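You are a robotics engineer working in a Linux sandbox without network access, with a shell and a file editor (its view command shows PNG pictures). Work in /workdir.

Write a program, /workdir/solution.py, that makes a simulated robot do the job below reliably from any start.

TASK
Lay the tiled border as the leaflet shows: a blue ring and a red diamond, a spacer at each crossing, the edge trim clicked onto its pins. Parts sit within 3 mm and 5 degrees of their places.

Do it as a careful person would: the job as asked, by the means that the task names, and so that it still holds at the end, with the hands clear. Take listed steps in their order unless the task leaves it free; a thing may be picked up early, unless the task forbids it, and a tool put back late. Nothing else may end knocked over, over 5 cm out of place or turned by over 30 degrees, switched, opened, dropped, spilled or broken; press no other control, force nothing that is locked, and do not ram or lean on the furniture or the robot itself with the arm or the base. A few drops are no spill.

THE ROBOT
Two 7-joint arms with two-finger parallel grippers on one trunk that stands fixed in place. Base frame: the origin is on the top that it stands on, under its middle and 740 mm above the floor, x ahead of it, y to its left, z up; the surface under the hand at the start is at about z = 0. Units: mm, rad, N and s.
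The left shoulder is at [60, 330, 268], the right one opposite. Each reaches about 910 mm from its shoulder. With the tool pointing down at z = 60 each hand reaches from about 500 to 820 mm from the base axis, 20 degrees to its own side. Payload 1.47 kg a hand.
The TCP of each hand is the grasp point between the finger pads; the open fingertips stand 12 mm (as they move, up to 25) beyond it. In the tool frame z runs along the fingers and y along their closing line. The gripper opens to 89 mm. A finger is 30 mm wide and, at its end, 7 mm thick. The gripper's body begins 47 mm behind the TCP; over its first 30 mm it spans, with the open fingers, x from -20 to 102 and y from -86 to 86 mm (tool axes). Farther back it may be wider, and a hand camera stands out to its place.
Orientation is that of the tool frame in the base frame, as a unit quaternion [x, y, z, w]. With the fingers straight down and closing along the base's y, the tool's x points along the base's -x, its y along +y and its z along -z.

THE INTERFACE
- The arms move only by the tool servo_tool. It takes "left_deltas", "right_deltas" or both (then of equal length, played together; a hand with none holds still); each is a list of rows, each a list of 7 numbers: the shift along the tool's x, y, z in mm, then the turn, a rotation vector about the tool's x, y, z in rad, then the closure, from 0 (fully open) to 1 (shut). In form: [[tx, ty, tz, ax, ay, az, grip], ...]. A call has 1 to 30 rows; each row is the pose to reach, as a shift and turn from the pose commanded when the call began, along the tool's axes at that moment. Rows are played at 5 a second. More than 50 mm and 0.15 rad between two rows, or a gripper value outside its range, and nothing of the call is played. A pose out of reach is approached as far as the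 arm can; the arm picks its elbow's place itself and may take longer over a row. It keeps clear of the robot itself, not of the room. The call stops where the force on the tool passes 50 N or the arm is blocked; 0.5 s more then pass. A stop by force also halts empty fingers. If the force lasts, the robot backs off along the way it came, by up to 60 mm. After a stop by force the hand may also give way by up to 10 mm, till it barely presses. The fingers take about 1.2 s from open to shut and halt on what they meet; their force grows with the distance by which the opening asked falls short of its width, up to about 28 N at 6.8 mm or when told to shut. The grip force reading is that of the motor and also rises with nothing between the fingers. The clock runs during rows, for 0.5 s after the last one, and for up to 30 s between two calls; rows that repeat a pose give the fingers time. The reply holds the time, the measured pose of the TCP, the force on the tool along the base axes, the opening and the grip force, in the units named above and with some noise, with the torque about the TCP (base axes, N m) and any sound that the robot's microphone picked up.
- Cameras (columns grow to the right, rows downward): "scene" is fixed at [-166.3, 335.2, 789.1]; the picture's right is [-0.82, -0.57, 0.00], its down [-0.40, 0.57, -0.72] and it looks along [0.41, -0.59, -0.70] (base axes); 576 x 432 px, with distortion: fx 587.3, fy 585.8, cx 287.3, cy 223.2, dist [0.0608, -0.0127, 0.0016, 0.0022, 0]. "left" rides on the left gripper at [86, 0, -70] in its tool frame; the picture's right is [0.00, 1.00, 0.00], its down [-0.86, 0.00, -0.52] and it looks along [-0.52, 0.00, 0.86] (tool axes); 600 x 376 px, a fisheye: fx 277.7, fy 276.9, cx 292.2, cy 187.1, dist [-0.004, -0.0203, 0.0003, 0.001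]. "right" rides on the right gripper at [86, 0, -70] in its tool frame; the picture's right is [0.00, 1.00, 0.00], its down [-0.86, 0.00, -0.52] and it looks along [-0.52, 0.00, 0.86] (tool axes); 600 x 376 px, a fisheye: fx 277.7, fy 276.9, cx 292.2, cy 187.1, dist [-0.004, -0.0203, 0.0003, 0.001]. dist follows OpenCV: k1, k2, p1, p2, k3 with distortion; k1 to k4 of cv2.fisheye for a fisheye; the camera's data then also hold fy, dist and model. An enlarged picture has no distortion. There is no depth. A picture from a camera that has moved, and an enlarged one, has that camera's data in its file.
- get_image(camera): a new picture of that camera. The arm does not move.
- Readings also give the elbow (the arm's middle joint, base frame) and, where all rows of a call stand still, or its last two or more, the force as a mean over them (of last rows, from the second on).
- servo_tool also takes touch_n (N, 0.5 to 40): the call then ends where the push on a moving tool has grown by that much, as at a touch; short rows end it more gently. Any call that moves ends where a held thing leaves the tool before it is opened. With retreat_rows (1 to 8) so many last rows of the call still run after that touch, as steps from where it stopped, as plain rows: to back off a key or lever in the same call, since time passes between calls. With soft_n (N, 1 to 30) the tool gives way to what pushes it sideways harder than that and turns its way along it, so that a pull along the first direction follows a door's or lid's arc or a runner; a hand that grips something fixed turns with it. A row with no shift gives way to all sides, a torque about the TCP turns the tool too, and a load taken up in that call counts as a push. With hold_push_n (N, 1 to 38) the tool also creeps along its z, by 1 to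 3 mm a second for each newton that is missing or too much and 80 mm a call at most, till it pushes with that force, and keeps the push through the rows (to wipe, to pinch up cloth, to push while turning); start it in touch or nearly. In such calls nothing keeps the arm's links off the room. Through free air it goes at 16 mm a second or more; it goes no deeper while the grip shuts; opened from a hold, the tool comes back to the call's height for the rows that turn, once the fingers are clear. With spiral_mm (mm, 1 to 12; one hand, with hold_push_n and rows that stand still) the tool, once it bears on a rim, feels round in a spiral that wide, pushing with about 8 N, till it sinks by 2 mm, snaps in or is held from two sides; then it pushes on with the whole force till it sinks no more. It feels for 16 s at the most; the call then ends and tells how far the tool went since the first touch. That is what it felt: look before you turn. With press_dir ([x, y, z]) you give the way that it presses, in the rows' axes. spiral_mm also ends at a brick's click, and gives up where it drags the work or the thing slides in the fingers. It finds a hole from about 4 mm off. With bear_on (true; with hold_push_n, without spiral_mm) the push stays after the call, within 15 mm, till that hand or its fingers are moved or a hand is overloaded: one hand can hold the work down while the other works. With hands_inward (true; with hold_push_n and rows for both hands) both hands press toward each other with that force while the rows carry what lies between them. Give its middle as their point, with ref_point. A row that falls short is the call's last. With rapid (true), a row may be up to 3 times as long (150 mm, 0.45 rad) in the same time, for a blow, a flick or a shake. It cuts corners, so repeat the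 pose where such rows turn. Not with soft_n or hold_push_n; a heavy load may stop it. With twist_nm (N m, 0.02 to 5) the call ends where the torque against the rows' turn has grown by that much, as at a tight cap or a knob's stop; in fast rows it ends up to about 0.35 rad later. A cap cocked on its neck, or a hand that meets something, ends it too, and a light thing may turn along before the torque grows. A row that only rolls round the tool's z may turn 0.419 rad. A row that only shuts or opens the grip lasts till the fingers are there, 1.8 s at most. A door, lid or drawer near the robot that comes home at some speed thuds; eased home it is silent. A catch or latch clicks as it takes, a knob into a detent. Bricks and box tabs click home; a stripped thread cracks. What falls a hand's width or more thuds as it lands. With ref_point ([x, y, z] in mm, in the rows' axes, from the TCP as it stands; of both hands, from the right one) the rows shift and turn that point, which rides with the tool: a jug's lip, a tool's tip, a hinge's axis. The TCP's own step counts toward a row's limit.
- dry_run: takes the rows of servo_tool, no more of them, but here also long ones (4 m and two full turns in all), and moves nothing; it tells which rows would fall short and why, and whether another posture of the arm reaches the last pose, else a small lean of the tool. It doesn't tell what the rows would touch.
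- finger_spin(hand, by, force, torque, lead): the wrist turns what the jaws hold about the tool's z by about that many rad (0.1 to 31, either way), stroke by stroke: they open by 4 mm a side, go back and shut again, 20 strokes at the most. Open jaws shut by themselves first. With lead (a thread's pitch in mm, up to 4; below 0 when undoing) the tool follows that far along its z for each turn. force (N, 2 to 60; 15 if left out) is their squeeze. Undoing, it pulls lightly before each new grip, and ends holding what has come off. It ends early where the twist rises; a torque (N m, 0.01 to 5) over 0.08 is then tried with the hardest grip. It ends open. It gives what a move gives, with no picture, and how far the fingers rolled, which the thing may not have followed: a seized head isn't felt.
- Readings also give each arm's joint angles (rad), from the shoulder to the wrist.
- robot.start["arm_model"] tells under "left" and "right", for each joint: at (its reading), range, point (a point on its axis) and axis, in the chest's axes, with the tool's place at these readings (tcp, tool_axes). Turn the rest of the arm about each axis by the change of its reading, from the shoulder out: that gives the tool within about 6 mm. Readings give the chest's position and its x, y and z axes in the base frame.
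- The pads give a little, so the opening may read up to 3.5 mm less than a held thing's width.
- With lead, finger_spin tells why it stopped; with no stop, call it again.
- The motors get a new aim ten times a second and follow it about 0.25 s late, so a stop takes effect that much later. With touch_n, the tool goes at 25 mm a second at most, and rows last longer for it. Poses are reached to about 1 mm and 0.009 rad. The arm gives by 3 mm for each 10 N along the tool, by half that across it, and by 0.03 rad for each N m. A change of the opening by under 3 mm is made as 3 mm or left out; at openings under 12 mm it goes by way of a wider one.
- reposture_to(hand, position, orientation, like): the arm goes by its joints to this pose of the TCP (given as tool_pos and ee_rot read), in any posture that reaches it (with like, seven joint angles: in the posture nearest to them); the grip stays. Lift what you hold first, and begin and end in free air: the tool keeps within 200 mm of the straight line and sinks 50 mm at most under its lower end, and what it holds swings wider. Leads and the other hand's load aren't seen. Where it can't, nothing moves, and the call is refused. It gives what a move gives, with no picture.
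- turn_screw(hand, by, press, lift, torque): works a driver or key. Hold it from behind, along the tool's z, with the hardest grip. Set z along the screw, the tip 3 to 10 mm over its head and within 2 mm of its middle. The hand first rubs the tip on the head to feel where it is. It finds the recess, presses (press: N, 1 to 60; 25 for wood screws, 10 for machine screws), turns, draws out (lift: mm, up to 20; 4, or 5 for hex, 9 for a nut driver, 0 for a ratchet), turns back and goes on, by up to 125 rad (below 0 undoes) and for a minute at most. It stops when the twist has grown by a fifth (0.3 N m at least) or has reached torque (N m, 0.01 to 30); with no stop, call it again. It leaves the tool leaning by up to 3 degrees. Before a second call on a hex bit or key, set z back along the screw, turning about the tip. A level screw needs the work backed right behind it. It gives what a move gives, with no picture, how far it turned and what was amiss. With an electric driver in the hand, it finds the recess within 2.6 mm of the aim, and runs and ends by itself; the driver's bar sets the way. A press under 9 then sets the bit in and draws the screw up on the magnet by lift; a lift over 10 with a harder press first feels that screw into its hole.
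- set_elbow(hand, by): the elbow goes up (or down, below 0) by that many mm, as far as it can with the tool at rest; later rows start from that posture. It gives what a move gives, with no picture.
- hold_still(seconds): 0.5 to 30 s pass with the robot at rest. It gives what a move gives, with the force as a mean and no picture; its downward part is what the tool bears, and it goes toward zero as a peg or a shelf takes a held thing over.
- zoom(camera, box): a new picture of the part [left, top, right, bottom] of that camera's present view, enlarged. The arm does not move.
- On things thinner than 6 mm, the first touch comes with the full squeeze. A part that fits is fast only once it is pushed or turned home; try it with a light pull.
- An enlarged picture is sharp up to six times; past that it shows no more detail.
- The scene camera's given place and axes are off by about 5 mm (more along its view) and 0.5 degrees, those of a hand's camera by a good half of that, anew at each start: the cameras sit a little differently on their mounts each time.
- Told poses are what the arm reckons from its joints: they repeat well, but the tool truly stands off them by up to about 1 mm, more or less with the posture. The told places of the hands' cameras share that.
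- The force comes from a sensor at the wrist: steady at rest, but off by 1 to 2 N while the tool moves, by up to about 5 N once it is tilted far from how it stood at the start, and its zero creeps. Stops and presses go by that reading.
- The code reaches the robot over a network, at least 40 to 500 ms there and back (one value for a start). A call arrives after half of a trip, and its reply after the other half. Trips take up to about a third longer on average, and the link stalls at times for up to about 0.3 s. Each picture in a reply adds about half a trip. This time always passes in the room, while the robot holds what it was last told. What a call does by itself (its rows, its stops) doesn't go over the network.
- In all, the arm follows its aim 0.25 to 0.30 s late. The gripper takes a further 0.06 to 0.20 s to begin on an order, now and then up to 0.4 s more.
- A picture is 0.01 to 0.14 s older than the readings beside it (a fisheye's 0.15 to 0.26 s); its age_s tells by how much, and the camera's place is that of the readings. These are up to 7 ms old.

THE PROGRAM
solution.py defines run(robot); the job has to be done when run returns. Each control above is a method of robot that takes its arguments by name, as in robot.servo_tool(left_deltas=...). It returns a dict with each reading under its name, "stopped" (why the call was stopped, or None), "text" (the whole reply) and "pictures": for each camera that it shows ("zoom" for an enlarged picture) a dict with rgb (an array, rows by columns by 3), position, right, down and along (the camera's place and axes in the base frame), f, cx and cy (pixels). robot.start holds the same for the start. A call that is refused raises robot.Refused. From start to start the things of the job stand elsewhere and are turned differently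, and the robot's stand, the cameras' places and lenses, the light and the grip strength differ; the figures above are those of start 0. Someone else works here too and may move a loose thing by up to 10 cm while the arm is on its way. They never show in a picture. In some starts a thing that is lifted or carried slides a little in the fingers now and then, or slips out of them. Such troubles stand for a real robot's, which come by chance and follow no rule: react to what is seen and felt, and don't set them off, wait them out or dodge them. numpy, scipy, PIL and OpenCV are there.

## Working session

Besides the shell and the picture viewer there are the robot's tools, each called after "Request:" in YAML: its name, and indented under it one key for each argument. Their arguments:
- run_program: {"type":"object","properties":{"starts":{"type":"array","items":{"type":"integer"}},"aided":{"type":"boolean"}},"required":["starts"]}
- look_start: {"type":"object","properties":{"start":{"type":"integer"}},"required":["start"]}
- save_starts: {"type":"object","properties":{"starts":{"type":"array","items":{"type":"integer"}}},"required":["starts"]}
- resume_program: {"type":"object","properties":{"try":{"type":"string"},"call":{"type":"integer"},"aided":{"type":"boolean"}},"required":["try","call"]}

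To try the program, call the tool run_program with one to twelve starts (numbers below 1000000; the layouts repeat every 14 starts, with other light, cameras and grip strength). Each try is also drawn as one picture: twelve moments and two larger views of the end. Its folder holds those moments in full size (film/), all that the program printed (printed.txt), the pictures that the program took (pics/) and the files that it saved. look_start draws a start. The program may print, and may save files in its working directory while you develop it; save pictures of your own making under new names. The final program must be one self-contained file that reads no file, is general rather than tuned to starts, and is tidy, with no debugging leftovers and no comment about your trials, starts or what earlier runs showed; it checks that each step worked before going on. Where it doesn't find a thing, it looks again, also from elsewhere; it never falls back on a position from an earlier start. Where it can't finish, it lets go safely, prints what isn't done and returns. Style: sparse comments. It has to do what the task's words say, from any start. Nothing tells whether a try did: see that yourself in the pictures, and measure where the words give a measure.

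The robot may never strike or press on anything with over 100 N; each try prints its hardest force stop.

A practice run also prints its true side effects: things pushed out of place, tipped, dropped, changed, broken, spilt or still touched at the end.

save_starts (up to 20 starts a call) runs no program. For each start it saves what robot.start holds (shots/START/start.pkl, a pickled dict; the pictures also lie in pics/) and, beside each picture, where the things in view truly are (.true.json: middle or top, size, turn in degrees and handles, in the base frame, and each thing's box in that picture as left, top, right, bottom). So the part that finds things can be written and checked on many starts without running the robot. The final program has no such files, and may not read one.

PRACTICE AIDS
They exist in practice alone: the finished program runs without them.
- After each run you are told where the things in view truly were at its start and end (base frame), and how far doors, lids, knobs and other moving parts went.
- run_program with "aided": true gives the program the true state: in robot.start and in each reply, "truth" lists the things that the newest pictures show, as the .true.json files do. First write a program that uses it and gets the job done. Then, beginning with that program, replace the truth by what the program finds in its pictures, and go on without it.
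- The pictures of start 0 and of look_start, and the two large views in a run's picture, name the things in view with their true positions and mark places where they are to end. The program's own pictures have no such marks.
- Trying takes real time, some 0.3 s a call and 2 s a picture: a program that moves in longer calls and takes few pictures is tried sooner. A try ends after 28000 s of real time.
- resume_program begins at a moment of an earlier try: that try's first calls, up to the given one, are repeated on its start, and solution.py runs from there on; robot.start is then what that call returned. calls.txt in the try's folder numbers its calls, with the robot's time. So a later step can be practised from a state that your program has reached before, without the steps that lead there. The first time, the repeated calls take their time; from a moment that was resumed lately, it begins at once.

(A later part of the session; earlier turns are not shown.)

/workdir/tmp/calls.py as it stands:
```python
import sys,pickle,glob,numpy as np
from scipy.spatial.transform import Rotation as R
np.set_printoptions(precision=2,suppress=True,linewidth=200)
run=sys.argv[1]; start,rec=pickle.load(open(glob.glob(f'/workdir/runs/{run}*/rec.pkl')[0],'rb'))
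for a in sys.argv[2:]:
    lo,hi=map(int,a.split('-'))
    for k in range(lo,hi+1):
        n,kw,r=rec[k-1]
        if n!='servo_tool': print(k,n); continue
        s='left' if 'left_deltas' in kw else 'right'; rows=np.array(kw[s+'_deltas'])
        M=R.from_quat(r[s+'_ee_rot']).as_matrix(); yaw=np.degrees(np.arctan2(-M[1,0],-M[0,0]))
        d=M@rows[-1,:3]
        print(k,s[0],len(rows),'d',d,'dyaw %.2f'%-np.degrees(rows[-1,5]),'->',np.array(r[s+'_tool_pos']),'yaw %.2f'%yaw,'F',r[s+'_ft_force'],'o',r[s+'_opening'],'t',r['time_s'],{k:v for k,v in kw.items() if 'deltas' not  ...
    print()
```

```bash
cd /workdir && awk '($1>=50 && $1<=100) || ($1>=322 && $1<=347)' runs/016_start29/log.txt | grep -v study | cut -c1-200; python3 tmp/calls.py 016_start29 56-58 74-78 331-336; python3 tmp/replay.py 016_start29 66 86 330 337 2>&1 | tail -1
```

```text
 52   spot blue [373.55 -42.43 16.00 y1.53 l0.0] 0.95 moved 1.0
 55   grip 50.0 27.3
 57   cut right [361.90 -81.60 67.00 y-61.59 l0.3] aim [339.28 -136.53 68.14 y-155.94 l0.0] [-0.3, 0.2, -0.4] stopped in row 9 (right hand): the held thing left the tool; the commanded pose is now the
 57 TROUBLE the right arm was stopped on its way
 66   lost blue 20 [366.49 -66.22 22.62 y-39.11 l10.6] 0.92
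 67 plan right blue [366.49 -66.22 22.62 y-39.11 l10.6] pick [366.11 -63.09 39.46 y-39.11 l10.6] -> None [360.00 -28.57 16.00 y-39.11 l0.0]
 70   spot blue [366.75 -66.66 21.85 y-39.29 l10.7] 1.00 moved 0.5
 73   grip 50.0 27.3
 77 TROUBLE a part slipped from the fingers
 86   lost blue 33 [353.51 -34.22 16.52 y-39.48 l0.8] 1.0
 87 plan right blue [288.19 73.97 16.00 y81.48 l0.0] pick [288.19 73.97 33.14 y171.48 l0.0] -> (0, 3) [332.46 -149.38 28.00 y-179.56 l0.0]
 89   spot blue [287.56 75.80 16.00 y82.22 l0.0] 1.00 moved 1.9
 92   grip 50.0 27.5
 95   held [26.03 79.76 47.26 y-179.59 l0.6] 0.95 slid [-0.02 -0.26 0.21 y0.74 l0.3]
 97   down 18.7 of 19.3
 98   held [26.45 79.42 28.01 y179.97 l0.5] 0.98 slid [0.16 -0.18 -0.32 y-0.12 l0.2]
322 plan right trim [195.46 -228.05 16.00 y-0.32 l0.0] pick [195.73 -178.05 35.64 y-90.32 l0.0] -> trim [247.23 -229.94 34.40 y0.44 l0.0]
324   spot trim [196.65 -226.98 16.00 y0.19 l0.0] 0.94 moved 1.6
327   grip 14.0 27.8
330   held [-58.58 -1.78 46.88 y0.40 l0.5] 0.95 slid [0.63 -0.32 -0.92 y0.28 l0.2]
334   down 5.1 of 6.1
337   trim [-0.12 -0.03 11.61 y0.18 l0.5] 0.69
337 TROUBLE the trim does not sit on its pins
344   elbow right [-111.1 -327.9] [-44.9, -264.0, 538.8]
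347   lost trim 0 False 0.6
56 r 3 d [ 0.  0. 35.] dyaw -0.00 -> [373.1 -42.1  68.1] yaw 1.49 F [-0.1, 0.4, -0.9] o 50.0 t 111.0 {} 
57 r 20 d [-99.42 -11.97  -0.09] dyaw -157.47 -> [361.9 -81.6  67. ] yaw -61.59 F [-0.3, 0.2, -0.4] o 26.0 t 113.5 {} S
58 r 3 d [0. 0. 0.] dyaw -0.00 -> [361.9 -81.3  67.1] yaw -61.59 F [-0.1, 0.1, -0.1] o 0.0 t 115.0 {} 

74 r 3 d [-0.18  0.01 35.38] dyaw -0.00 -> [366.5 -64.1  75.1] yaw -38.71 F [-0.1, -0.1, -1.4] o 50.0 t 142.4 {} 
75 r 6 d [-6.84 35.96 -2.24] dyaw 0.18 -> [359.7 -28.7  65.6] yaw -39.26 F [-0.3, 0.0, -1.0] o 50.0 t 144.5 {} 
76 r 2 d [-0.    0.01 -4.  ] dyaw -0.00 -> [360.  -28.3  61.8] yaw -39.26 F [-0.3, 0.1, -0.9] o 50.0 t 145.8 {} 
77 r 12 d [  0.04   0.12 -32.  ] dyaw 0.00 -> [360.9 -27.4  41.6] yaw -39.26 F [-3.6, -2.2, 15.0] o 22.0 t 148.3 {'touch_n': 3.5} S
78 r 3 d [0. 0. 0.] dyaw -0.00 -> [360.4 -27.8  40.7] yaw -39.26 F [-0.6, 0.0, 0.8] o 0.0 t 149.8 {} 

331 r 4 d [-2.57  1.78 -0.01] dyaw -0.40 -> [ 244.6 -178.3   67.2] yaw -89.84 F [-0.3, -0.1, -1.1] o 14.0 t 604.8 {} 
332 r 4 d [ 0.02  0.   -6.88] dyaw -0.00 -> [ 244.8 -177.6   60.5] yaw -89.84 F [-0.3, -0.1, -0.8] o 14.0 t 606.5 {'touch_n': 4} 
333 r 2 d [2.5  0.02 0.01] dyaw -0.00 -> [ 247.1 -178.3   60.6] yaw -89.84 F [-0.5, -0.1, -0.9] o 14.0 t 607.8 {} 
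334 r 6 d [ 0.01 -0.01 -6.12] dyaw -0.00 -> [ 247.3 -178.4   55.7] yaw -89.84 F [-0.4, -0.1, 0.2] o 14.0 t 610.0 {'touch_n': 4} S
335 r 3 d [0. 0. 0.] dyaw -0.00 -> [ 247.3 -178.5   55.7] yaw -89.84 F [-0.2, 0.1, -0.4] o 20.0 t 611.9 {} 
336 r 4 d [-0.07  0.07 50.  ] dyaw -0.00 -> [ 246.5 -178.3  105.6] yaw -89.92 F [-0.2, -0.1, -0.4] o 20.0 t 613.6 {} 

replay ends at 337 servo_tool
```

View /workdir/tmp/g1.png

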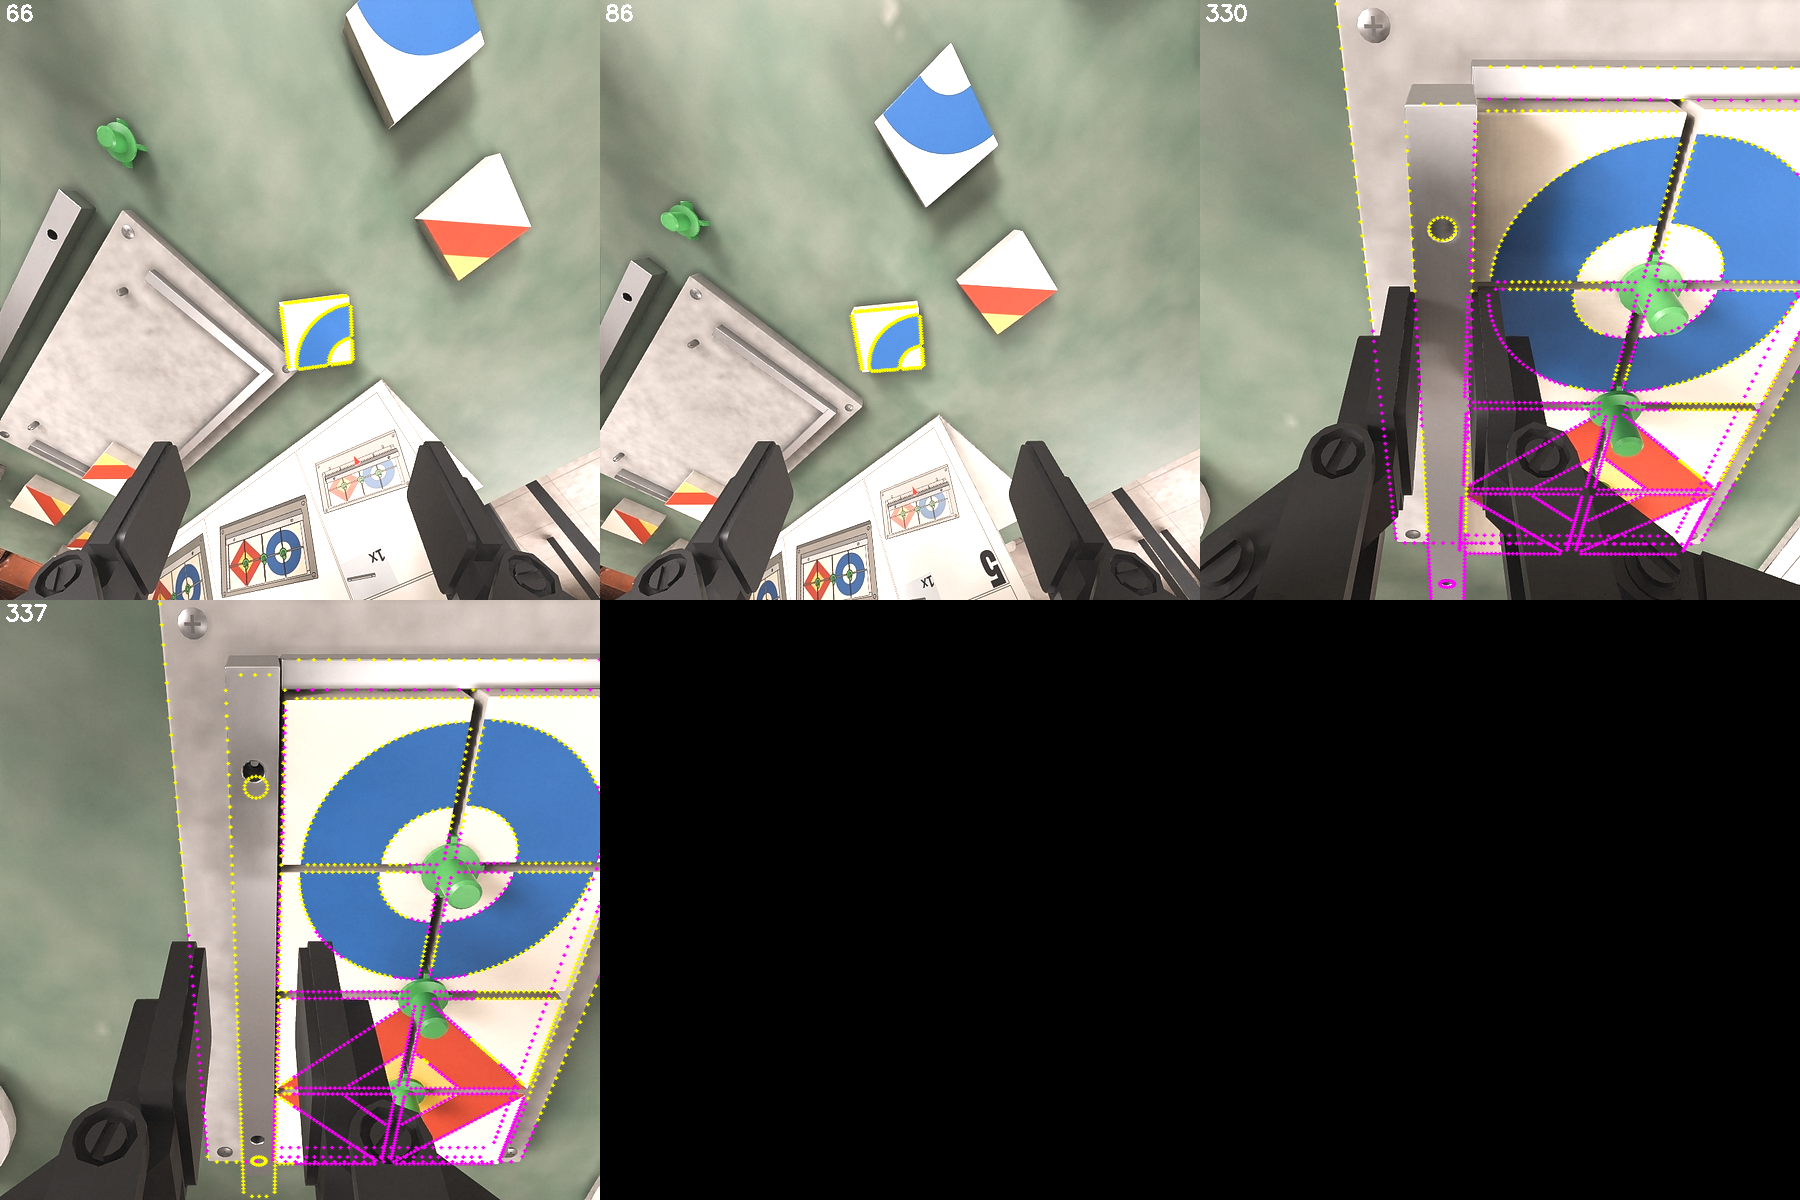

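```bash
cd /workdir && for d in runs/016*; do echo == $d; grep -E "  tile|slits \(" $d/log.txt | awk '/tile/{printf "%s%s%s[%s %s %s %s]", (p==$3$4?" ":"\n"), (p==$3$4?"":$3), (p==$3$4?"":$4), $6,$7,$8,$9; p=$3$4} /slits/{printf " s%s", $5}' | tr -s ' []' | cut -c1-200; echo; grep -E "down.*slits|  spacer|  trim|press|moved\?|dry" $d/log.txt | cut -c1-150; done; grep inspect runs/016_start3[01]/log.txt | cut -d: -f2
```

```text
== runs/016_start29

(0,0)[ 0.05 -0.16] 0.12] s3.25
(0,3)[-0.16 0.18] 0.01 1.00] s3.25
(0,1)[-0.06 -0.15] 0.05 1.00] s3.08
(0,2)[-0.3 -0.58] 0.31 1.00] s2.73 [-0.15 0.28] 0.03 1.00] s2.97
(1,0)[-0.15 0.05] 0.41 1.00] s2.94
(1,3)[ 0.25 -0.25] 0.05] s2.73
(1,1)[-9.71 -0.32] -0.0 1.00] s2.71 [0.41 0.29] -0.03 1.00] s2.94
(1,2)[-9.98 0.18] 0.05 1.00] s2.45 [0.21 0.36] -0.03 1.00] s2.38 [-0.19 -0.02] -0.05 1.00] s2.74

149    moved? [26.79 -26.79 28.00 y-179.95 l0.0] [26.76 -26.70 28.00 y-179.96 l0.0] 0.88 0.99
204    moved? [26.70 26.93 28.00 y90.03 l0.0] [26.76 26.89 28.00 y90.02 l0.0] 0.87 0.83
209    moved? [26.70 26.93 28.00 y90.03 l0.0] [26.77 26.91 28.00 y90.01 l0.0] 0.84 0.82
219    moved? [26.76 -26.70 28.00 y-179.96 l0.0] [26.88 -26.58 28.00 y-179.91 l0.0] 0.90 1.00
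260   down 5.0 of 12.6 slits [3.34 3.05]
269   down 4.4 of 11.9 slits [3.34 3.05]
274   down 10.5 of 11.9 slits [3.34 3.05]
277    moved? [-27.05 -79.84 28.00 y0.41 l0.0] [-27.22 -80.12 28.00 y-0.14 l0.0] 0.79 1.00
277   spacer [-0.04 -53.21 43.22 y0.06 l0.5] 0.93
297   down 13.9 of 12.6 slits [3.18 3.31]
300   spacer [0.05 0.06 42.94 y-0.20 l0.2] 0.91
318   down 12.5 of 11.6 slits [3.31 2.74]
321   spacer [0.21 53.66 43.32 y-0.19 l0.7] 0.94
337   trim [-0.12 -0.03 11.61 y0.18 l0.5] 0.69
618 END sim [1277.7] real 1455 cpu 75 {'servo_tool': (408, 1145), 'get_image': (89, 95), 'zoom': (86, 103), 'dry_run': (23, 21), 'set_elbow': (12, 15)
== runs/016_start30

(0,0)[ 0.11 -0.2 ] s3.25
(0,3)[-0.12 -0.15] 0.1 0.99] s3.06
(0,1)[ 0.04 -0.17] -0.13] s3.08
(0,2)[-0.09 0.14] -0.16 1.00] s2.84
(1,0)[ 0.31 -0.4 ] s3.26
(1,3)[-0.24 0.13] 0.02 0.95] s2.84
(1,1)[-9.35 -0.07] 0.25 1.00] s3.24 [0.01 0.73] 0.35 1.00] s2.74
(1,2)[-10.23 0.49] -0.27 1.00] s2.49 [-0.11 0.13] -0.38 1.00] s2.74

171    moved? [26.76 26.79 28.00 y89.84 l0.0] [26.79 26.60 28.00 y89.84 l0.0] 0.88 0.88
181    moved? [26.89 -26.82 28.00 y179.87 l0.0] [26.87 -26.80 28.00 y179.97 l0.0] 0.87 0.87
181    moved? [26.76 26.79 28.00 y89.84 l0.0] [26.83 26.74 28.00 y89.95 l0.0] 0.82 0.82
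186    moved? [26.89 -26.82 28.00 y179.87 l0.0] [26.90 -26.82 28.00 y179.96 l0.0] 0.86 0.86
186    moved? [26.76 26.79 28.00 y89.84 l0.0] [26.88 26.72 28.00 y89.98 l0.0] 0.82 0.82
197    moved? [26.89 -26.82 28.00 y179.87 l0.0] [26.97 -26.74 28.00 y-179.95 l0.0] 0.90 0.99
197    moved? [-26.89 -26.10 28.00 y-89.65 l0.0] [-27.00 -26.13 28.00 y-89.64 l0.0] 0.90 0.98
200    moved? [-26.89 -26.10 28.00 y-89.65 l0.0] [-27.00 -26.13 28.00 y-89.66 l0.0] 0.90 1.00
207    moved? [-27.00 -26.13 28.00 y-89.66 l0.0] [-27.03 -26.14 28.00 y-89.65 l0.0] 0.90 0.93
226    moved? [26.96 -80.10 28.00 y89.96 l0.0] [26.90 -80.28 28.00 y89.99 l0.0] 0.89 0.92
232   down 12.7 of 11.7 slits [3.43 3.29]
235    moved? [-26.59 -80.30 28.00 y0.01 l0.0] [-26.75 -80.33 28.00 y0.24 l0.0] 0.88 0.85
235   spacer [0.08 -53.61 43.80 y-0.42 l1.3] 0.95
256   down 4.8 of 11.9 slits [3.78 2.74]
264   down 13.2 of 11.9 slits [3.78 2.74]
267    moved? [26.89 -26.82 28.00 y179.87 l0.0] [26.79 -26.70 28.00 y-179.99 l0.0] 0.88 0.90
267    moved? [-27.00 -26.13 28.00 y-89.66 l0.0] [-27.36 -26.58 28.00 y-90.33 l0.0] 0.74 0.97
267   spacer [-0.05 0.23 42.75 y89.90 l0.4] 0.96
285   down 12.7 of 11.7 slits [3.6  2.84]
288   spacer [0.39 53.45 43.71 y-0.08 l0.6] 1.00
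304   trim [-0.22 -0.76 0.20 y0.05 l0.4] 0.83
310   press 18 [246.80 -231.00 53.40 y-89.68 l0.2] [-2.5, -1.1, 18.7] 
311   press 28 [246.50 -231.20 52.30 y-89.68 l0.1] [-2.8, -0.2, 27.6] heard: snap
319 END sim [601.8] real 759 cpu 16 {'servo_tool': (229, 636), 'get_image': (9, 12), 'zoom': (59, 72), 'dry_run': (18, 17), 'set_elbow': (4, 6)}
== runs/016_start31

(0,0)[-0.08 -0.14] 0.21 1.00] s3.25
(0,3)[0.11 0.05] -0.17 0.97] s3.25
(0,2)[0.08 0.22] -0.2 1.00] s2.94
(0,1)[-0. 0.4] 0.35 0.90] s3.12
(1,3)[-0.06 0.22] -0.04 1.00] s3.03
(1,0)[0.17 0.8 ] 0.05] s2.68
(1,2)[-9.16 0.35] -0.37 1.00] s2.87 [0.33 0.7 ] 0.16] s2.34 [0.06 0.61] 0.11 1.00] s2.46 [ 0.31 -0.47] 0.04] s2.67
(1,1)[-10.03 0.39] -0.06 1.00] s2.3 [-0.01 0.27] -0.07 1.00] s2.41

 97    moved? [26.93 26.87 28.00 y89.80 l0.0] [26.98 26.90 28.00 y90.03 l0.0] 0.85 0.84
100    moved? [26.93 26.87 28.00 y89.80 l0.0] [26.98 26.89 28.00 y90.02 l0.0] 0.84 0.84
107    moved? [26.93 26.87 28.00 y89.80 l0.0] [26.98 26.89 28.00 y90.00 l0.0] 0.86 0.82
204    moved? [26.93 26.87 28.00 y89.80 l0.0] [26.99 26.82 28.00 y89.87 l0.0] 0.80 0.80
214    moved? [26.93 26.87 28.00 y89.80 l0.0] [26.98 26.82 28.00 y89.92 l0.0] 0.81 0.79
214    moved? [26.85 -26.25 28.00 y-179.65 l0.0] [26.85 -26.26 28.00 y-179.65 l0.0] 0.88 0.88
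219    moved? [26.93 26.87 28.00 y89.80 l0.0] [26.99 26.82 28.00 y89.96 l0.0] 0.81 0.81
219    moved? [26.85 -26.25 28.00 y-179.65 l0.0] [26.89 -26.27 28.00 y-179.68 l0.0] 0.87 0.86
223 dry right 17 right hand would fall short: row 2, 3, 4, 5, 6, 7, 8, 9, 10, 11, 12, 13, 14, 15, 16, 17 (row 2: the arm would meet the robot's body; 
224 dry right 17 right hand would fall short: row 2, 3, 4, 5, 6, 7, 8, 9, 10, 11, 12, 13, 14, 15, 16, 17 (row 2: the arm would meet the robot's body; 
225 dry right 17 right hand would fall short: row 2, 3, 4, 5, 6, 7, 8, 9, 10, 11, 12, 13, 14, 15, 16, 17 (row 2: the arm would meet the robot's body; 
226 dry right 17 right hand would fall short: row 2, 3, 4, 5, 6, 7, 8, 9, 10, 11, 15 (row 2: the arm would meet the robot's body; short by 0.0 mm and 
227 dry right 16 right hand would fall short: row 2, 3, 4, 5, 6, 7, 8, 9, 10, 11, 12, 13, 14, 15, 16 (row 2: the arm would meet the robot's body; shor
228 dry right 16 right hand would fall short: row 2, 3, 4, 5, 6, 7, 8, 9, 10, 11, 12, 13, 14, 15, 16 (row 2: the arm would meet the robot's body; shor
232 dry left 17 left hand would fall short: row 13, 14, 15, 16, 17 (row 13: the arm would meet the other arm; short by 37.0 mm and 0.035 rad; another 
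242    moved? [26.77 -80.04 28.00 y90.21 l0.0] [26.80 -80.10 28.00 y90.31 l0.0] 0.90 1.00
245   down 12.9 of 11.7 slits [3.4  2.68]
248    moved? [26.85 -26.25 28.00 y-179.65 l0.0] [26.84 -25.96 28.00 y-179.96 l0.0] 0.79 1.00
248   spacer [0.25 -52.75 42.99 y90.39 l0.9] 0.96
262    moved? [-26.91 -25.98 28.00 y-90.07 l0.0] [-26.98 -26.02 28.00 y-90.02 l0.0] 0.90 0.97
268   down 3.7 of 11.4 slits [3.39 2.38]
270    moved? [-26.91 -25.98 28.00 y-90.07 l0.0] [-27.04 -26.06 28.00 y-90.06 l0.0] 0.88 0.91
274   down 5.3 of 11.9 slits [3.39 2.38]
276    moved? [-26.59 26.40 28.00 y0.04 l0.0] [-27.39 27.14 28.00 y-0.15 l0.0] 0.50 1.00
276    moved? [-26.91 -25.98 28.00 y-90.07 l0.0] [-27.29 -26.73 28.00 y-89.80 l0.0] 0.28 0.88
279   down 12.9 of 12.0 slits [4.16 2.89]
282    moved? [26.84 -25.96 28.00 y-179.96 l0.0] [27.03 -26.68 28.00 y-179.77 l0.0] 0.65 0.94
282   spacer [-0.26 -0.13 42.87 y0.11 l0.5] 0.95
295   down 4.8 of 12.3 slits [3.86 2.9 ]
303   down 5.2 of 11.9 slits [3.86 2.9 ]
308   down 13.0 of 11.9 slits [3.86 2.9 ]
311    moved? [-26.96 80.12 28.00 y-90.04 l0.0] [-26.99 80.46 28.00 y-90.86 l0.0] 0.64 0.81
311   spacer [-0.71 53.59 42.69 y-0.11 l0.7] 1.00
327   trim [-0.50 0.70 1.23 y-0.08 l0.1] 1.00
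333   press 18 [247.30 -232.40 54.10 y90.32 l0.6] [-2.1, 3.5, 18.6] 
334   press 28 [246.90 -231.60 53.20 y90.32 l0.5] [-0.8, 1.5, 27.1] heard: snap
344 END sim [550.5] real 723 cpu 17 {'servo_tool': (246, 593), 'get_image': (9, 11), 'zoom': (62, 69), 'dry_run': (24, 29), 'set_elbow': (3, 4)}
== runs/016_start32

(0,3)[0.09 0.09] -0.27 0.98] s3.25
(0,0)[ 0.15 -0.15] -0.18] s3.25
(0,2)[ 0.07 -0.06] -0.23] s3.21
(0,1)[0.11 0.07] -0.05 0.89] s3.15
(1,3)[ 0.12 -0.21] 0.16] s3.04
(1,0)[0.38 0.03] 0.42 1.00] s3.11
(1,2)[-8.93 -0.2 ] -0.1] s2.91 [0.92 0.07] -0.06 1.00] s2.77
(1,1)[-9.2 0.19] 0.15 1.00] s2.82 [-0.17 0.16] 0.18 1.00] s2.82

 94    moved? [26.92 26.59 28.00 y89.77 l0.0] [27.01 26.61 28.00 y90.03 l0.0] 0.85 0.83
 98    moved? [26.92 26.59 28.00 y89.77 l0.0] [27.00 26.61 28.00 y90.02 l0.0] 0.85 0.84
101    moved? [26.92 26.59 28.00 y89.77 l0.0] [26.99 26.61 28.00 y90.01 l0.0] 0.85 0.84
108    moved? [26.92 26.59 28.00 y89.77 l0.0] [27.02 26.65 28.00 y90.05 l0.0] 0.85 0.82
200    moved? [26.92 26.59 28.00 y89.77 l0.0] [27.10 26.59 28.00 y89.82 l0.0] 0.84 0.82
200    moved? [26.96 -26.58 28.00 y179.95 l0.0] [26.97 -26.55 28.00 y179.95 l0.0] 0.86 0.85
209    moved? [26.92 26.59 28.00 y89.77 l0.0] [27.05 26.61 28.00 y89.88 l0.0] 0.82 0.80
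209    moved? [26.96 -26.58 28.00 y179.95 l0.0] [26.94 -26.55 28.00 y179.96 l0.0] 0.83 0.83
214    moved? [26.92 26.59 28.00 y89.77 l0.0] [27.02 26.61 28.00 y89.86 l0.0] 0.82 0.82
214    moved? [26.96 -26.58 28.00 y179.95 l0.0] [26.97 -26.57 28.00 y180.00 l0.0] 0.83 0.83
233   down 6.0 of 13.1 slits [3.57 3.12]
235    moved? [-26.52 -79.87 28.00 y0.42 l0.0] [-26.52 -80.06 28.00 y-0.10 l0.0] 0.85 1.00
237   down 13.1 of 12.1 slits [3.42 3.41]
240   spacer [0.18 -53.43 42.97 y-0.19 l0.4] 0.93
254   down 5.0 of 12.9 slits [2.82 2.98]
258   down 12.8 of 11.9 slits [2.82 2.98]
261   spacer [0.37 0.04 43.27 y0.40 l0.5] 0.94
273    moved? [26.94 79.99 28.00 y179.73 l0.0] [26.90 80.49 28.00 y179.86 l0.0] 0.76 1.00
276   down 7.6 of 12.6 slits [2.79 3.04]
278    moved? [26.92 26.59 28.00 y89.77 l0.0] [26.92 25.90 28.00 y89.73 l0.0] 0.45 1.00
284   down 12.9 of 11.7 slits [2.79 3.08]
287    moved? [-25.98 26.67 28.00 y-0.06 l0.0] [-26.11 25.76 28.00 y-0.47 l0.0] 0.47 1.00
287   spacer [0.16 52.67 42.68 y-0.40 l0.5] 1.00
303   trim [-0.57 -0.27 0.17 y-0.25 l0.4] 0.93
309   press 18 [295.80 -280.20 52.40 y-89.68 l0.2] [-3.9, -0.6, 20.5] heard: snap
317 END sim [603.5] real 751 cpu 17 {'servo_tool': (227, 619), 'get_image': (9, 13), 'zoom': (62, 81), 'dry_run': (18, 18), 'set_elbow': (1, 2)}
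317   inspect (0, 0) [-0.34 -0.07 -0.00 y0.00 l0.0] 0.81
317   inspect (0, 3) [0.12 0.05 -0.00 y0.21 l0.0] 0.91
317   inspect (0, 1) [-0.01 0.07 -0.00 y0.00 l0.0] 0.90
317   inspect (0, 2) [0.05 -0.04 -0.00 y0.07 l0.0] 0.90
317   inspect (1, 0) [0.17 -0.31 -0.00 y0.08 l0.0] 0.93
317   inspect (1, 3) [-0.20 -0.08 -0.00 y-0.21 l0.0] 1.00
317   inspect (1, 1) [-0.12 0.13 -0.00 y0.09 l0.0] 1.00
317   inspect (1, 2) [0.15 0.06 -0.00 y-0.24 l0.0] 1.00
317   inspect 0 [0.04 -0.66 0.29 y-0.60 l0.4] 0.96
317   inspect 1 [-0.22 -0.60 0.38 y-0.07 l0.7] 0.88
317   inspect 2 [0.86 0.24 0.44 y-0.03 l1.2] 0.97
317   inspect trim [-0.73 -0.11 -0.25 y0.07 l1.2] 0.95
342   inspect (0, 0) [-0.04 -0.17 0.00 y-0.01 l0.0] 0.83
342   inspect (0, 3) [-0.04 -0.59 0.00 y0.03 l0.0] 0.90
342   inspect (0, 2) [0.11 0.01 0.00 y0.09 l0.0] 0.90
342   inspect (0, 1) [0.05 0.01 0.00 y0.37 l0.0] 0.90
342   inspect (1, 3) [-0.45 0.30 0.00 y-0.42 l0.0] 1.00
342   inspect (1, 0) [0.09 0.74 0.00 y-0.48 l0.0] 1.00
342   inspect (1, 2) [0.18 -0.07 0.00 y-0.16 l0.0] 1.00
342   inspect (1, 1) [0.16 0.06 0.00 y-0.13 l0.0] 1.00
342   inspect 0 [0.01 -0.73 0.30 y0.13 l0.3] 0.97
342   inspect 1 [-0.11 -0.57 0.31 y0.01 l0.6] 0.84
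342   inspect 2 [-0.55 0.00 0.49 y0.07 l0.3] 0.96
342   inspect trim [-0.81 0.31 0.06 y-0.09 l0.0] 0.95
```

```bash
cd /workdir && ls && ls runs | tail -20 && wc -l src/*.py && cat src/a.py
```

```text
__pycache__
build.sh
pics
runs
shots
solution.py
src
src_v1
start0
tmp
007_start18
007_start19
007_start20
008_start21
008_start22
008_start23
008_start24
008_start25
008_start26
008_start27
010_start0
011_start0
012_start0
013_start0
014_start0
015_start0
016_start29
016_start30
016_start31
016_start32
  380 src/a.py
  218 src/b.py
  330 src/c.py
  659 src/d.py
    1 src/state.py
   21 src/x.py
   21 src/y.py
   34 src/z.py
 1664 total
"""Lays the tiled border: eight tiles, three spacers and the edge trim (mm, rad, N)."""
import collections
import contextlib
import functools
import itertools

import cv2
import numpy as np
from scipy.spatial.transform import Rotation

PI = np.pi
BED, RAIL, FACE = 12.0, 20.0, 28.0
CROSSINGS = (-53.0, 0.0, 53.0)
CAMERA_AT = np.array([86.0, 0.0, -70.0])
CAMERA_AXES = np.array([[0, 1, 0], [-0.8552, 0, -0.5184], [-0.5184, 0, 0.8552]]).T
LIGHT, BLUE, RED, GREEN, TABLE = range(5)


class Trouble(Exception):
    pass


# ---------------------------------------------------------------- geometry

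def wrap(angle, period=2 * PI):
    return (angle + period / 2) % period - period / 2


def rigid(axes, at):
    T = np.eye(4)
    T[:3, :3], T[:3, 3] = axes, at
    return T


def motion(v):
    return rigid(Rotation.from_rotvec(v[3:6]).as_matrix(), v[:3])


def place(x=0.0, y=0.0, z=0.0, yaw=0.0):
    return motion(np.array([x, y, z, 0, 0, yaw], float))


def inv(T):
    return rigid(T[:3, :3].T, -T[:3, :3].T @ T[:3, 3])


def apply(T, points):
    return np.asarray(points, float) @ T[:3, :3].T + T[:3, 3]


def heading(T):
    return np.arctan2(T[1, 0] - T[0, 1], T[0, 0] + T[1, 1])


def lean(T):
    return np.arccos(np.clip(T[2, 2], -1, 1))


def levelled(T, z):
    return place(*T[:2, 3], z, heading(T))


def flat(T):
    return np.array([T[0, 3], T[1, 3], heading(T)])


def apart(A, B):
    return np.hypot(*(A[:2, 3] - B[:2, 3]))


def corners(lo, hi):
    return np.array(list(itertools.product(*zip(lo, hi))), float)


def lattice(lo, hi, step):
    axes = [np.linspace(a, b, int(np.ceil((b - a) / step)) + 1) for a, b in zip(lo, hi)]
    return np.stack(np.meshgrid(*axes, indexing='ij'), -1).reshape(-1, len(lo))


def ring(radius, z, n=24):
    a = np.arange(n) * 2 * PI / n
    return np.c_[radius * np.cos(a), radius * np.sin(a), np.full(n, z)]


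def hidden(eye, points, boxes):
    """Which points lie behind one of the boxes (pose, low corner, high corner)."""
    out = np.zeros(points.shape[:-1], bool)
    for T, lo, hi in boxes:
        start = apply(inv(T), eye)
        way = apply(inv(T), points) - start + 1e-9
        a, b = (lo - start) / way, (hi - start) / way
        enter, leave = np.minimum(a, b).max(-1), np.maximum(a, b).min(-1)
        out |= (enter < leave) & (enter < 1) & (leave > 0)
    return out


def fingertip(opening):
    return np.interp(opening, [0, 15, 30, 49, 60, 70, 80, 89], [24.3, 25.2, 25.0, 23.3, 21.5, 19.2, 16.0, 12.2])


def hand_boxes(hand, opening, margin=0.0):
    """A hand's pose is an upright frame at its TCP: z up from the fingers, x away from the camera."""
    tip, half = -fingertip(opening), opening / 2
    spans = [((-38, -90, 47), (40, 90, 80))]
    for lo, hi in (((-15, half, tip), (15, half + 7.5, 30)),
                   ((-16, half + 2, tip + 17), (16, half + 15, 30)),
                   ((-20, half + 3, tip + 40), (20, half + 28, 50)),
                   ((-20, half + 3, tip + 56), (20, half + 44, 50))):
        spans += [(lo, hi), ((lo[0], -hi[1], lo[2]), (hi[0], -lo[1], hi[2]))]
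    return [(hand, np.array(lo) - margin, np.array(hi) + margin) for lo, hi in spans]


# ---------------------------------------------------------------- pictures

class Camera:
    """What has been learned of a hand's camera: how it sits, and the table's tint in its eyes."""

    def __init__(self):
        self.mount, self.table, self.margin = np.zeros(6), np.zeros(2), 5.0


class View:
    def __init__(self, picture, hand, opening, camera):
        self.lens = {k: v for k, v in picture.items() if k != 'rgb'}
        self.rgb = picture['rgb']
        u, _, v = np.linalg.svd(np.c_[picture['right'], picture['down'], picture['along']])
        self.told = rigid(u @ v, picture['position'])
        self.hand, self.opening, self.camera = hand, opening, camera
        self.shift = np.eye(4)
        r, g, b = cv2.split(cv2.GaussianBlur(self.rgb.astype(np.float32), (0, 0), 0.7))
        self.layers = [(r + g + b) / 3, b - r, r - g, g - np.maximum(r, b), 40 * np.log((g + 6) ** 2 / (r + 6) / (b + 6))]
        r, g, b = (np.log(cv2.GaussianBlur(c, (0, 0), 0.7) + 6) for c in (r, g, b))
        self.tints = cv2.merge([g - r, g - b])

    @property
    def pose(self):
        return self.shift @ self.told @ motion(self.camera.mount)

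    @property
    def eye(self):
        return self.pose[:3, 3]

    def pixels(self, q):
        lens = self.lens
        if lens.get('model') == 'fisheye':
            return fisheye(lens, q)
        return q[..., :2] / np.maximum(q[..., 2:], 1.0) * lens['f'] + (lens['cx'], lens['cy'])

    def project(self, points):
        return self.pixels(apply(inv(self.pose), points))

    def sample(self, image, uv):
        grid = uv.reshape(-1, uv.shape[-2], 2).astype(np.float32)
        out = cv2.remap(image, grid, None, cv2.INTER_LINEAR, borderMode=cv2.BORDER_REPLICATE)
        return out.reshape(uv.shape[:-1] + image.shape[2:])

    def sees(self, points, boxes=()):
        q = apply(inv(self.pose), points)
        uv = self.pixels(q)
        rows, cols = self.rgb.shape[:2]
        ok = (uv > 3).all(-1) & (uv < (cols - 4, rows - 4)).all(-1)
        ok &= q[..., 2] > 0.52 * np.linalg.norm(q, axis=-1)
        boxes = hand_boxes(self.shift @ self.hand, self.opening, self.camera.margin) + list(boxes)
        ok[ok] = ~hidden(self.eye, points[ok], boxes)
        return ok

    def colours(self, points):
        """How far each point looks like table, spacer, blue or red paint: 0 to 1."""
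        a, b = np.moveaxis(self.sample(self.tints, self.project(points)) - self.camera.table, -1, 0)
        shares = {'table': (0.1 - np.hypot(a, b)) / 0.05, 'spacer': (np.minimum(a, b) - 0.1) / 0.12,
                  'blue': (a - b - 0.25) / 0.3, 'red': (-a - abs(b) - 0.2) / 0.25}
        return {name: np.clip(share, 0, 1).astype(np.float32) for name, share in shares.items()}


def fisheye(lens, q):
    r = np.hypot(q[..., 0], q[..., 1]) + 1e-9
    a = np.arctan2(r, q[..., 2])
    a = a * np.polyval([*lens['dist'][::-1], 1], np.minimum(a, 1.3) ** 2)
    return q[..., :2] * (a / r)[..., None] * (lens['f'], lens['fy']) + (lens['cx'], lens['cy'])


# ---------------------------------------------------------------- edge models
# A row of a model: point, direction along the edge, direction across it, layer, sign of the
# layer's change across it (0: either), weight.

def stroke(a, b, across, layer, sign, weight=1.0, step=2.0):
    a, b = np.array(a, float), np.array(b, float)
    n = max(1, int(np.linalg.norm(b - a) / step))
    along = (b - a) / np.linalg.norm(b - a)
    return np.array([[*(a + (b - a) * (k + 0.5) / n), *along, *across, layer, sign, weight] for k in range(n)])


def arc(centre, radius, first, last, layer, sign, weight=1.0, step=2.0):
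    n = int(radius * (last - first) / step)
    a = first + (last - first) * (np.arange(n) + 0.5) / n
    out = np.c_[np.cos(a), np.sin(a), np.zeros(n)]
    return np.c_[centre + radius * out, -out[:, 1], out[:, 0], out[:, 2], out, np.tile([layer, sign, weight], (n, 1))]


def tile_edges(colour):
    """The origin is the middle of the face; the motif grows from the corner at (25, 25)."""
    def both(x, y0, y1, layer, sign, weight):
        return [stroke((x, y0, 0), (x, y1, 0), (np.sign(x), 0, 0), layer, sign, weight),
                stroke((y0, x, 0), (y1, x, 0), (0, np.sign(x), 0), layer, sign, weight)]
    rows = both(-25, -23, 23, LIGHT, -1, 0.6)
    if colour == 'blue':
        rows += both(25, -18, 5, BLUE, -1, 1) + both(25, 7.5, 24, LIGHT, -1, 0.6)
        rows += [arc((25, 25, 0), 19, PI + 0.05, 1.5 * PI - 0.05, BLUE, 1),
                 arc((25, 25, 0), 44, PI + 0.03, 1.5 * PI - 0.03, BLUE, -1)]
    else:
        rows += both(25, -22, 24, BLUE, 1, 1)
        rows += [stroke((23, -23, 0), (-23, 23, 0), (1, 1, 0), RED, 1),
                 stroke((24, 4, 0), (4, 24, 0), (1, 1, 0), RED, -1)]
    return np.vstack(rows)


def rim(lo, hi, z, eye, on_table, step):
    """The top edges of a grey block. Where its side faces the eye, they part grey from grey."""
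    rows = []
    for k, (end, sign) in itertools.product((0, 1), ((lo, -1), (hi, 1))):
        a, b = np.array([*lo, z]) + (2, 2, 0), np.array([*hi, z]) - (2, 2, 0)
        a[k] = b[k] = end[k]
        green = on_table and (eye[k] - end[k]) * sign < 0.05 * eye[2]
        rows.append(stroke(a, b, np.eye(3)[k] * sign, *((TABLE, 1) if green else (LIGHT, 0)), 1, step))
    return rows


def board_edges(eye):
    """The origin lies on the table under the middle crossing, with x toward the back rail."""
    rows = rim((-85, -130), (75, 130), BED, eye, True, 5)
    rows += [stroke((x, -103, RAIL), (x, 103, RAIL), (1, 0, 0), LIGHT, 0, 0.6, 4) for x in (52.15, 59.85)]
    rows += [stroke((-50, y, RAIL), (50, y, RAIL), (0, 1, 0), LIGHT, 0, 0.6, 4)
             for y in (-112.85, -105.15, 105.15, 112.85)]
    return np.vstack(rows)


def trim_edges(eye, on_table):
    rows = rim((-7, -113), (7, 113), 0, eye, on_table, 3)
    return np.vstack(rows + [arc((0, y, 0), 3, 0, 2 * PI, LIGHT, 1, 1, 1) for y in (-85, 85)])


def silhouette(view, pose, parts, layer, sign, step=0.7):
    """The outline that a union of convex parts has in a view."""
    hulls, rows = [], []
    for part in parts:
        uv = view.project(apply(pose, part)).astype(np.float32)
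        order = cv2.convexHull(uv, returnPoints=False)[:, 0]
        hulls.append(uv[order])
        eye = apply(inv(pose), view.eye)
        for a, b in zip(part[order], part[np.roll(order, 1)]):
            across = np.cross(b - a, a - eye)
            across *= np.sign(across @ (a - part.mean(0))) / np.linalg.norm(across)
            rows.append(stroke(a, b, across, layer, sign, 1, step))
    rows = np.vstack(rows)
    free = np.ones(len(rows), bool)
    for gap in (0.15, 0.7):
        outside = view.project(apply(pose, rows[:, :3] + gap * rows[:, 6:9]))
        for hull in hulls:
            free &= np.array([cv2.pointPolygonTest(hull, tuple(map(float, p)), False) < 0 for p in outside])
    return rows[free]


TILES = {colour: tile_edges(colour) for colour in ('blue', 'red')}
SPACER = [corners((-10.95, -1.1, -25.45), (10.95, 1.1, -16.55)),
          corners((-1.1, -10.95, -25.45), (1.1, 10.95, -16.55)),
          np.vstack([ring(9, -16.5), ring(9, -15)]), np.vstack([ring(5, -15), ring(5, -1), ring(4, 0)])]


class Part:
    """A loose thing. Its pose is that of the middle of its top."""
    SIZES = {'blue': (50, 50, 16), 'red': (50, 50, 16), 'spacer': (22, 22, 25.5), 'trim': (14, 226, 16)}

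    def __init__(self, kind, pose):
        self.kind, self.pose = kind, pose
        x, y, self.height = self.SIZES[kind]
        self.width = 10 if kind == 'spacer' else x
        self.lo, self.hi = np.array([-x / 2, -y / 2, -self.height]), np.array([x / 2, y / 2, 0])

    def box(self, margin=0.0):
        return self.pose, self.lo - margin, self.hi + margin

    @property
    def on_table(self):
        return lean(self.pose) < 1e-3 and abs(self.pose[2, 3] - self.height) < 0.1

    def edges(self, view, on_table=False):
        if self.kind == 'spacer':
            return lambda pose: silhouette(view, pose, SPACER, GREEN, -1)
        if self.kind == 'trim':
            return lambda pose: trim_edges(apply(inv(pose), view.eye), on_table)
        return TILES[self.kind]


# ---------------------------------------------------------------- fitting

def find_edges(view, pose, rows, reach, boxes):
    """Looks across each model edge, `reach` mm to either side, for the step that it expects."""
    points = apply(pose, rows[:, :3])
    keep = view.sees(points, boxes)
    rows, points = rows[keep], points[keep]
    if not len(rows):
        return rows, np.zeros((0, 2)), np.zeros((0, 2)), np.zeros(0)
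    uv = view.project(points)
    along = view.project(points + rows[:, 3:6] @ pose[:3, :3].T * 0.1) - uv
    along /= np.linalg.norm(along, axis=1, keepdims=True) + 1e-9
    normal = along[:, ::-1] * (1, -1)
    across = view.project(points + rows[:, 6:9] @ pose[:3, :3].T * 0.1) - uv
    normal *= np.where((normal * across).sum(1) < 0, -1, 1)[:, None]
    scale = view.lens['f'] / np.median(np.linalg.norm(points - view.eye, axis=1))
    span = max(2.0, reach * scale)
    steps = np.arange(-np.ceil(span) - 1.5, np.ceil(span) + 1.6, 0.5)
    line = uv[:, None] + normal[:, None] * steps[:, None]
    profile, index = np.zeros(line.shape[:2]), np.arange(len(rows))
    for layer in np.unique(rows[:, 9]).astype(int):
        own = rows[:, 9] == layer
        profile[own] = sum(view.sample(view.layers[layer], line[own] + along[own, None] * k) for k in range(-2, 3)) / 5
    slope, steps = profile[:, 4:] - profile[:, :-4], steps[2:-2]
    slope = np.where(rows[:, 10:11] == 0, abs(slope), slope * rows[:, 10:11])
    peaks = (slope[:, 1:-1] >= slope[:, :-2]) & (slope[:, 1:-1] > slope[:, 2:])
    merit = peaks * np.maximum(slope[:, 1:-1], 0) * np.exp(-0.5 * (steps[1:-1] / span) ** 2)
    k = merit.argmax(1) + 1
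    a, b, c = slope[index, k - 1], slope[index, k], slope[index, k + 1]
    offset = steps[k] + 0.25 * np.clip((c - a) / np.maximum(2 * b - a - c, 1e-6), -1, 1)
    strength = np.clip((merit.max(1) - 1.5) / 6, 0, 1)
    return rows, normal, uv + normal * offset[:, None], strength


def refine(things, poses, spread, reaches, start=0.0):
    """Fits unknowns x, with prior `spread`, so that the models lie on the pictures' edges.

    things: (view, rows or a function of the pose that gives them, boxes in the way);
    poses(x): each model's pose in the base frame. Gives x and, for each thing, the share of its
    visible edges that was found and their number.
    """
    spread = np.array(spread, float)
    free = np.flatnonzero(spread)
    x = np.zeros(len(spread)) + start
    eyes = [inv(view.pose) for view, _, _ in things]

    def misfit(x):
        return np.concatenate([((thing[0].pixels(apply(eye @ T, rows[:, :3])) - uv) * normal).sum(1)
                               for thing, eye, T, (rows, normal, uv, _) in zip(things, eyes, poses(x), found)])

    for reach in reaches:
        found = [find_edges(view, T, rows(T) if callable(rows) else rows, reach, boxes)
                 for (view, rows, boxes), T in zip(things, poses(x))]
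        weight = np.concatenate([rows[:, 11] * strength for rows, _, _, strength in found])
        if not weight.any():
            return x, [(0.0, 0)] * len(things)
        e = misfit(x)
        J = np.array([misfit(x + 1e-3 * spread * (np.arange(len(x)) == k)) - e for k in free]).T / 1e-3
        now, change = x[free] / spread[free], np.zeros(len(free))
        for _ in range(6):
            left = e + J @ change
            size = max(0.6, 1.5 * np.median(abs(left[weight > 0])))
            w = weight / (1 + (left / size) ** 2) ** 1.5 / (1.5 * size) ** 2
            change = -np.linalg.solve(J.T @ (J * w[:, None]) + np.eye(len(free)), J.T @ (w * e) + now)
        x[free] += change * spread[free]
    hit = (abs(misfit(x)) < 1.6) & (np.concatenate([f[3] for f in found]) > 0.3)
    hits = np.split(hit, np.cumsum([len(f[0]) for f in found])[:-1])
    return x, [(h.mean() if len(h) else 0.0, len(h)) for h in hits]


def fit(views, part, pose, spread, reaches, boxes=(), axes=None, on_table=False):
    """A part's pose and the share of its edges found; `spread` is along `axes`, or else along its own."""
    frame = pose if axes is None else rigid(axes[:3, :3], pose[:3, 3])
    rest = inv(frame) @ pose
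    x, found = refine([(view, part.edges(view, on_table), boxes) for view in views],
                      lambda x: [frame @ motion(x) @ rest] * len(views), spread, reaches)
    count = sum(n for _, n in found)
    return frame @ motion(x) @ rest, sum(share * n for share, n in found) / count if count > 20 else 0.0


def best_fit(views, part, guesses, *args, enough=0.85, **options):
    best = (part.pose, 0.0)
    for guess in guesses:
        best = max(best, fit(views, part, guess, *args, **options), key=lambda f: f[1])
        if best[1] > enough:
            break
    return best
```

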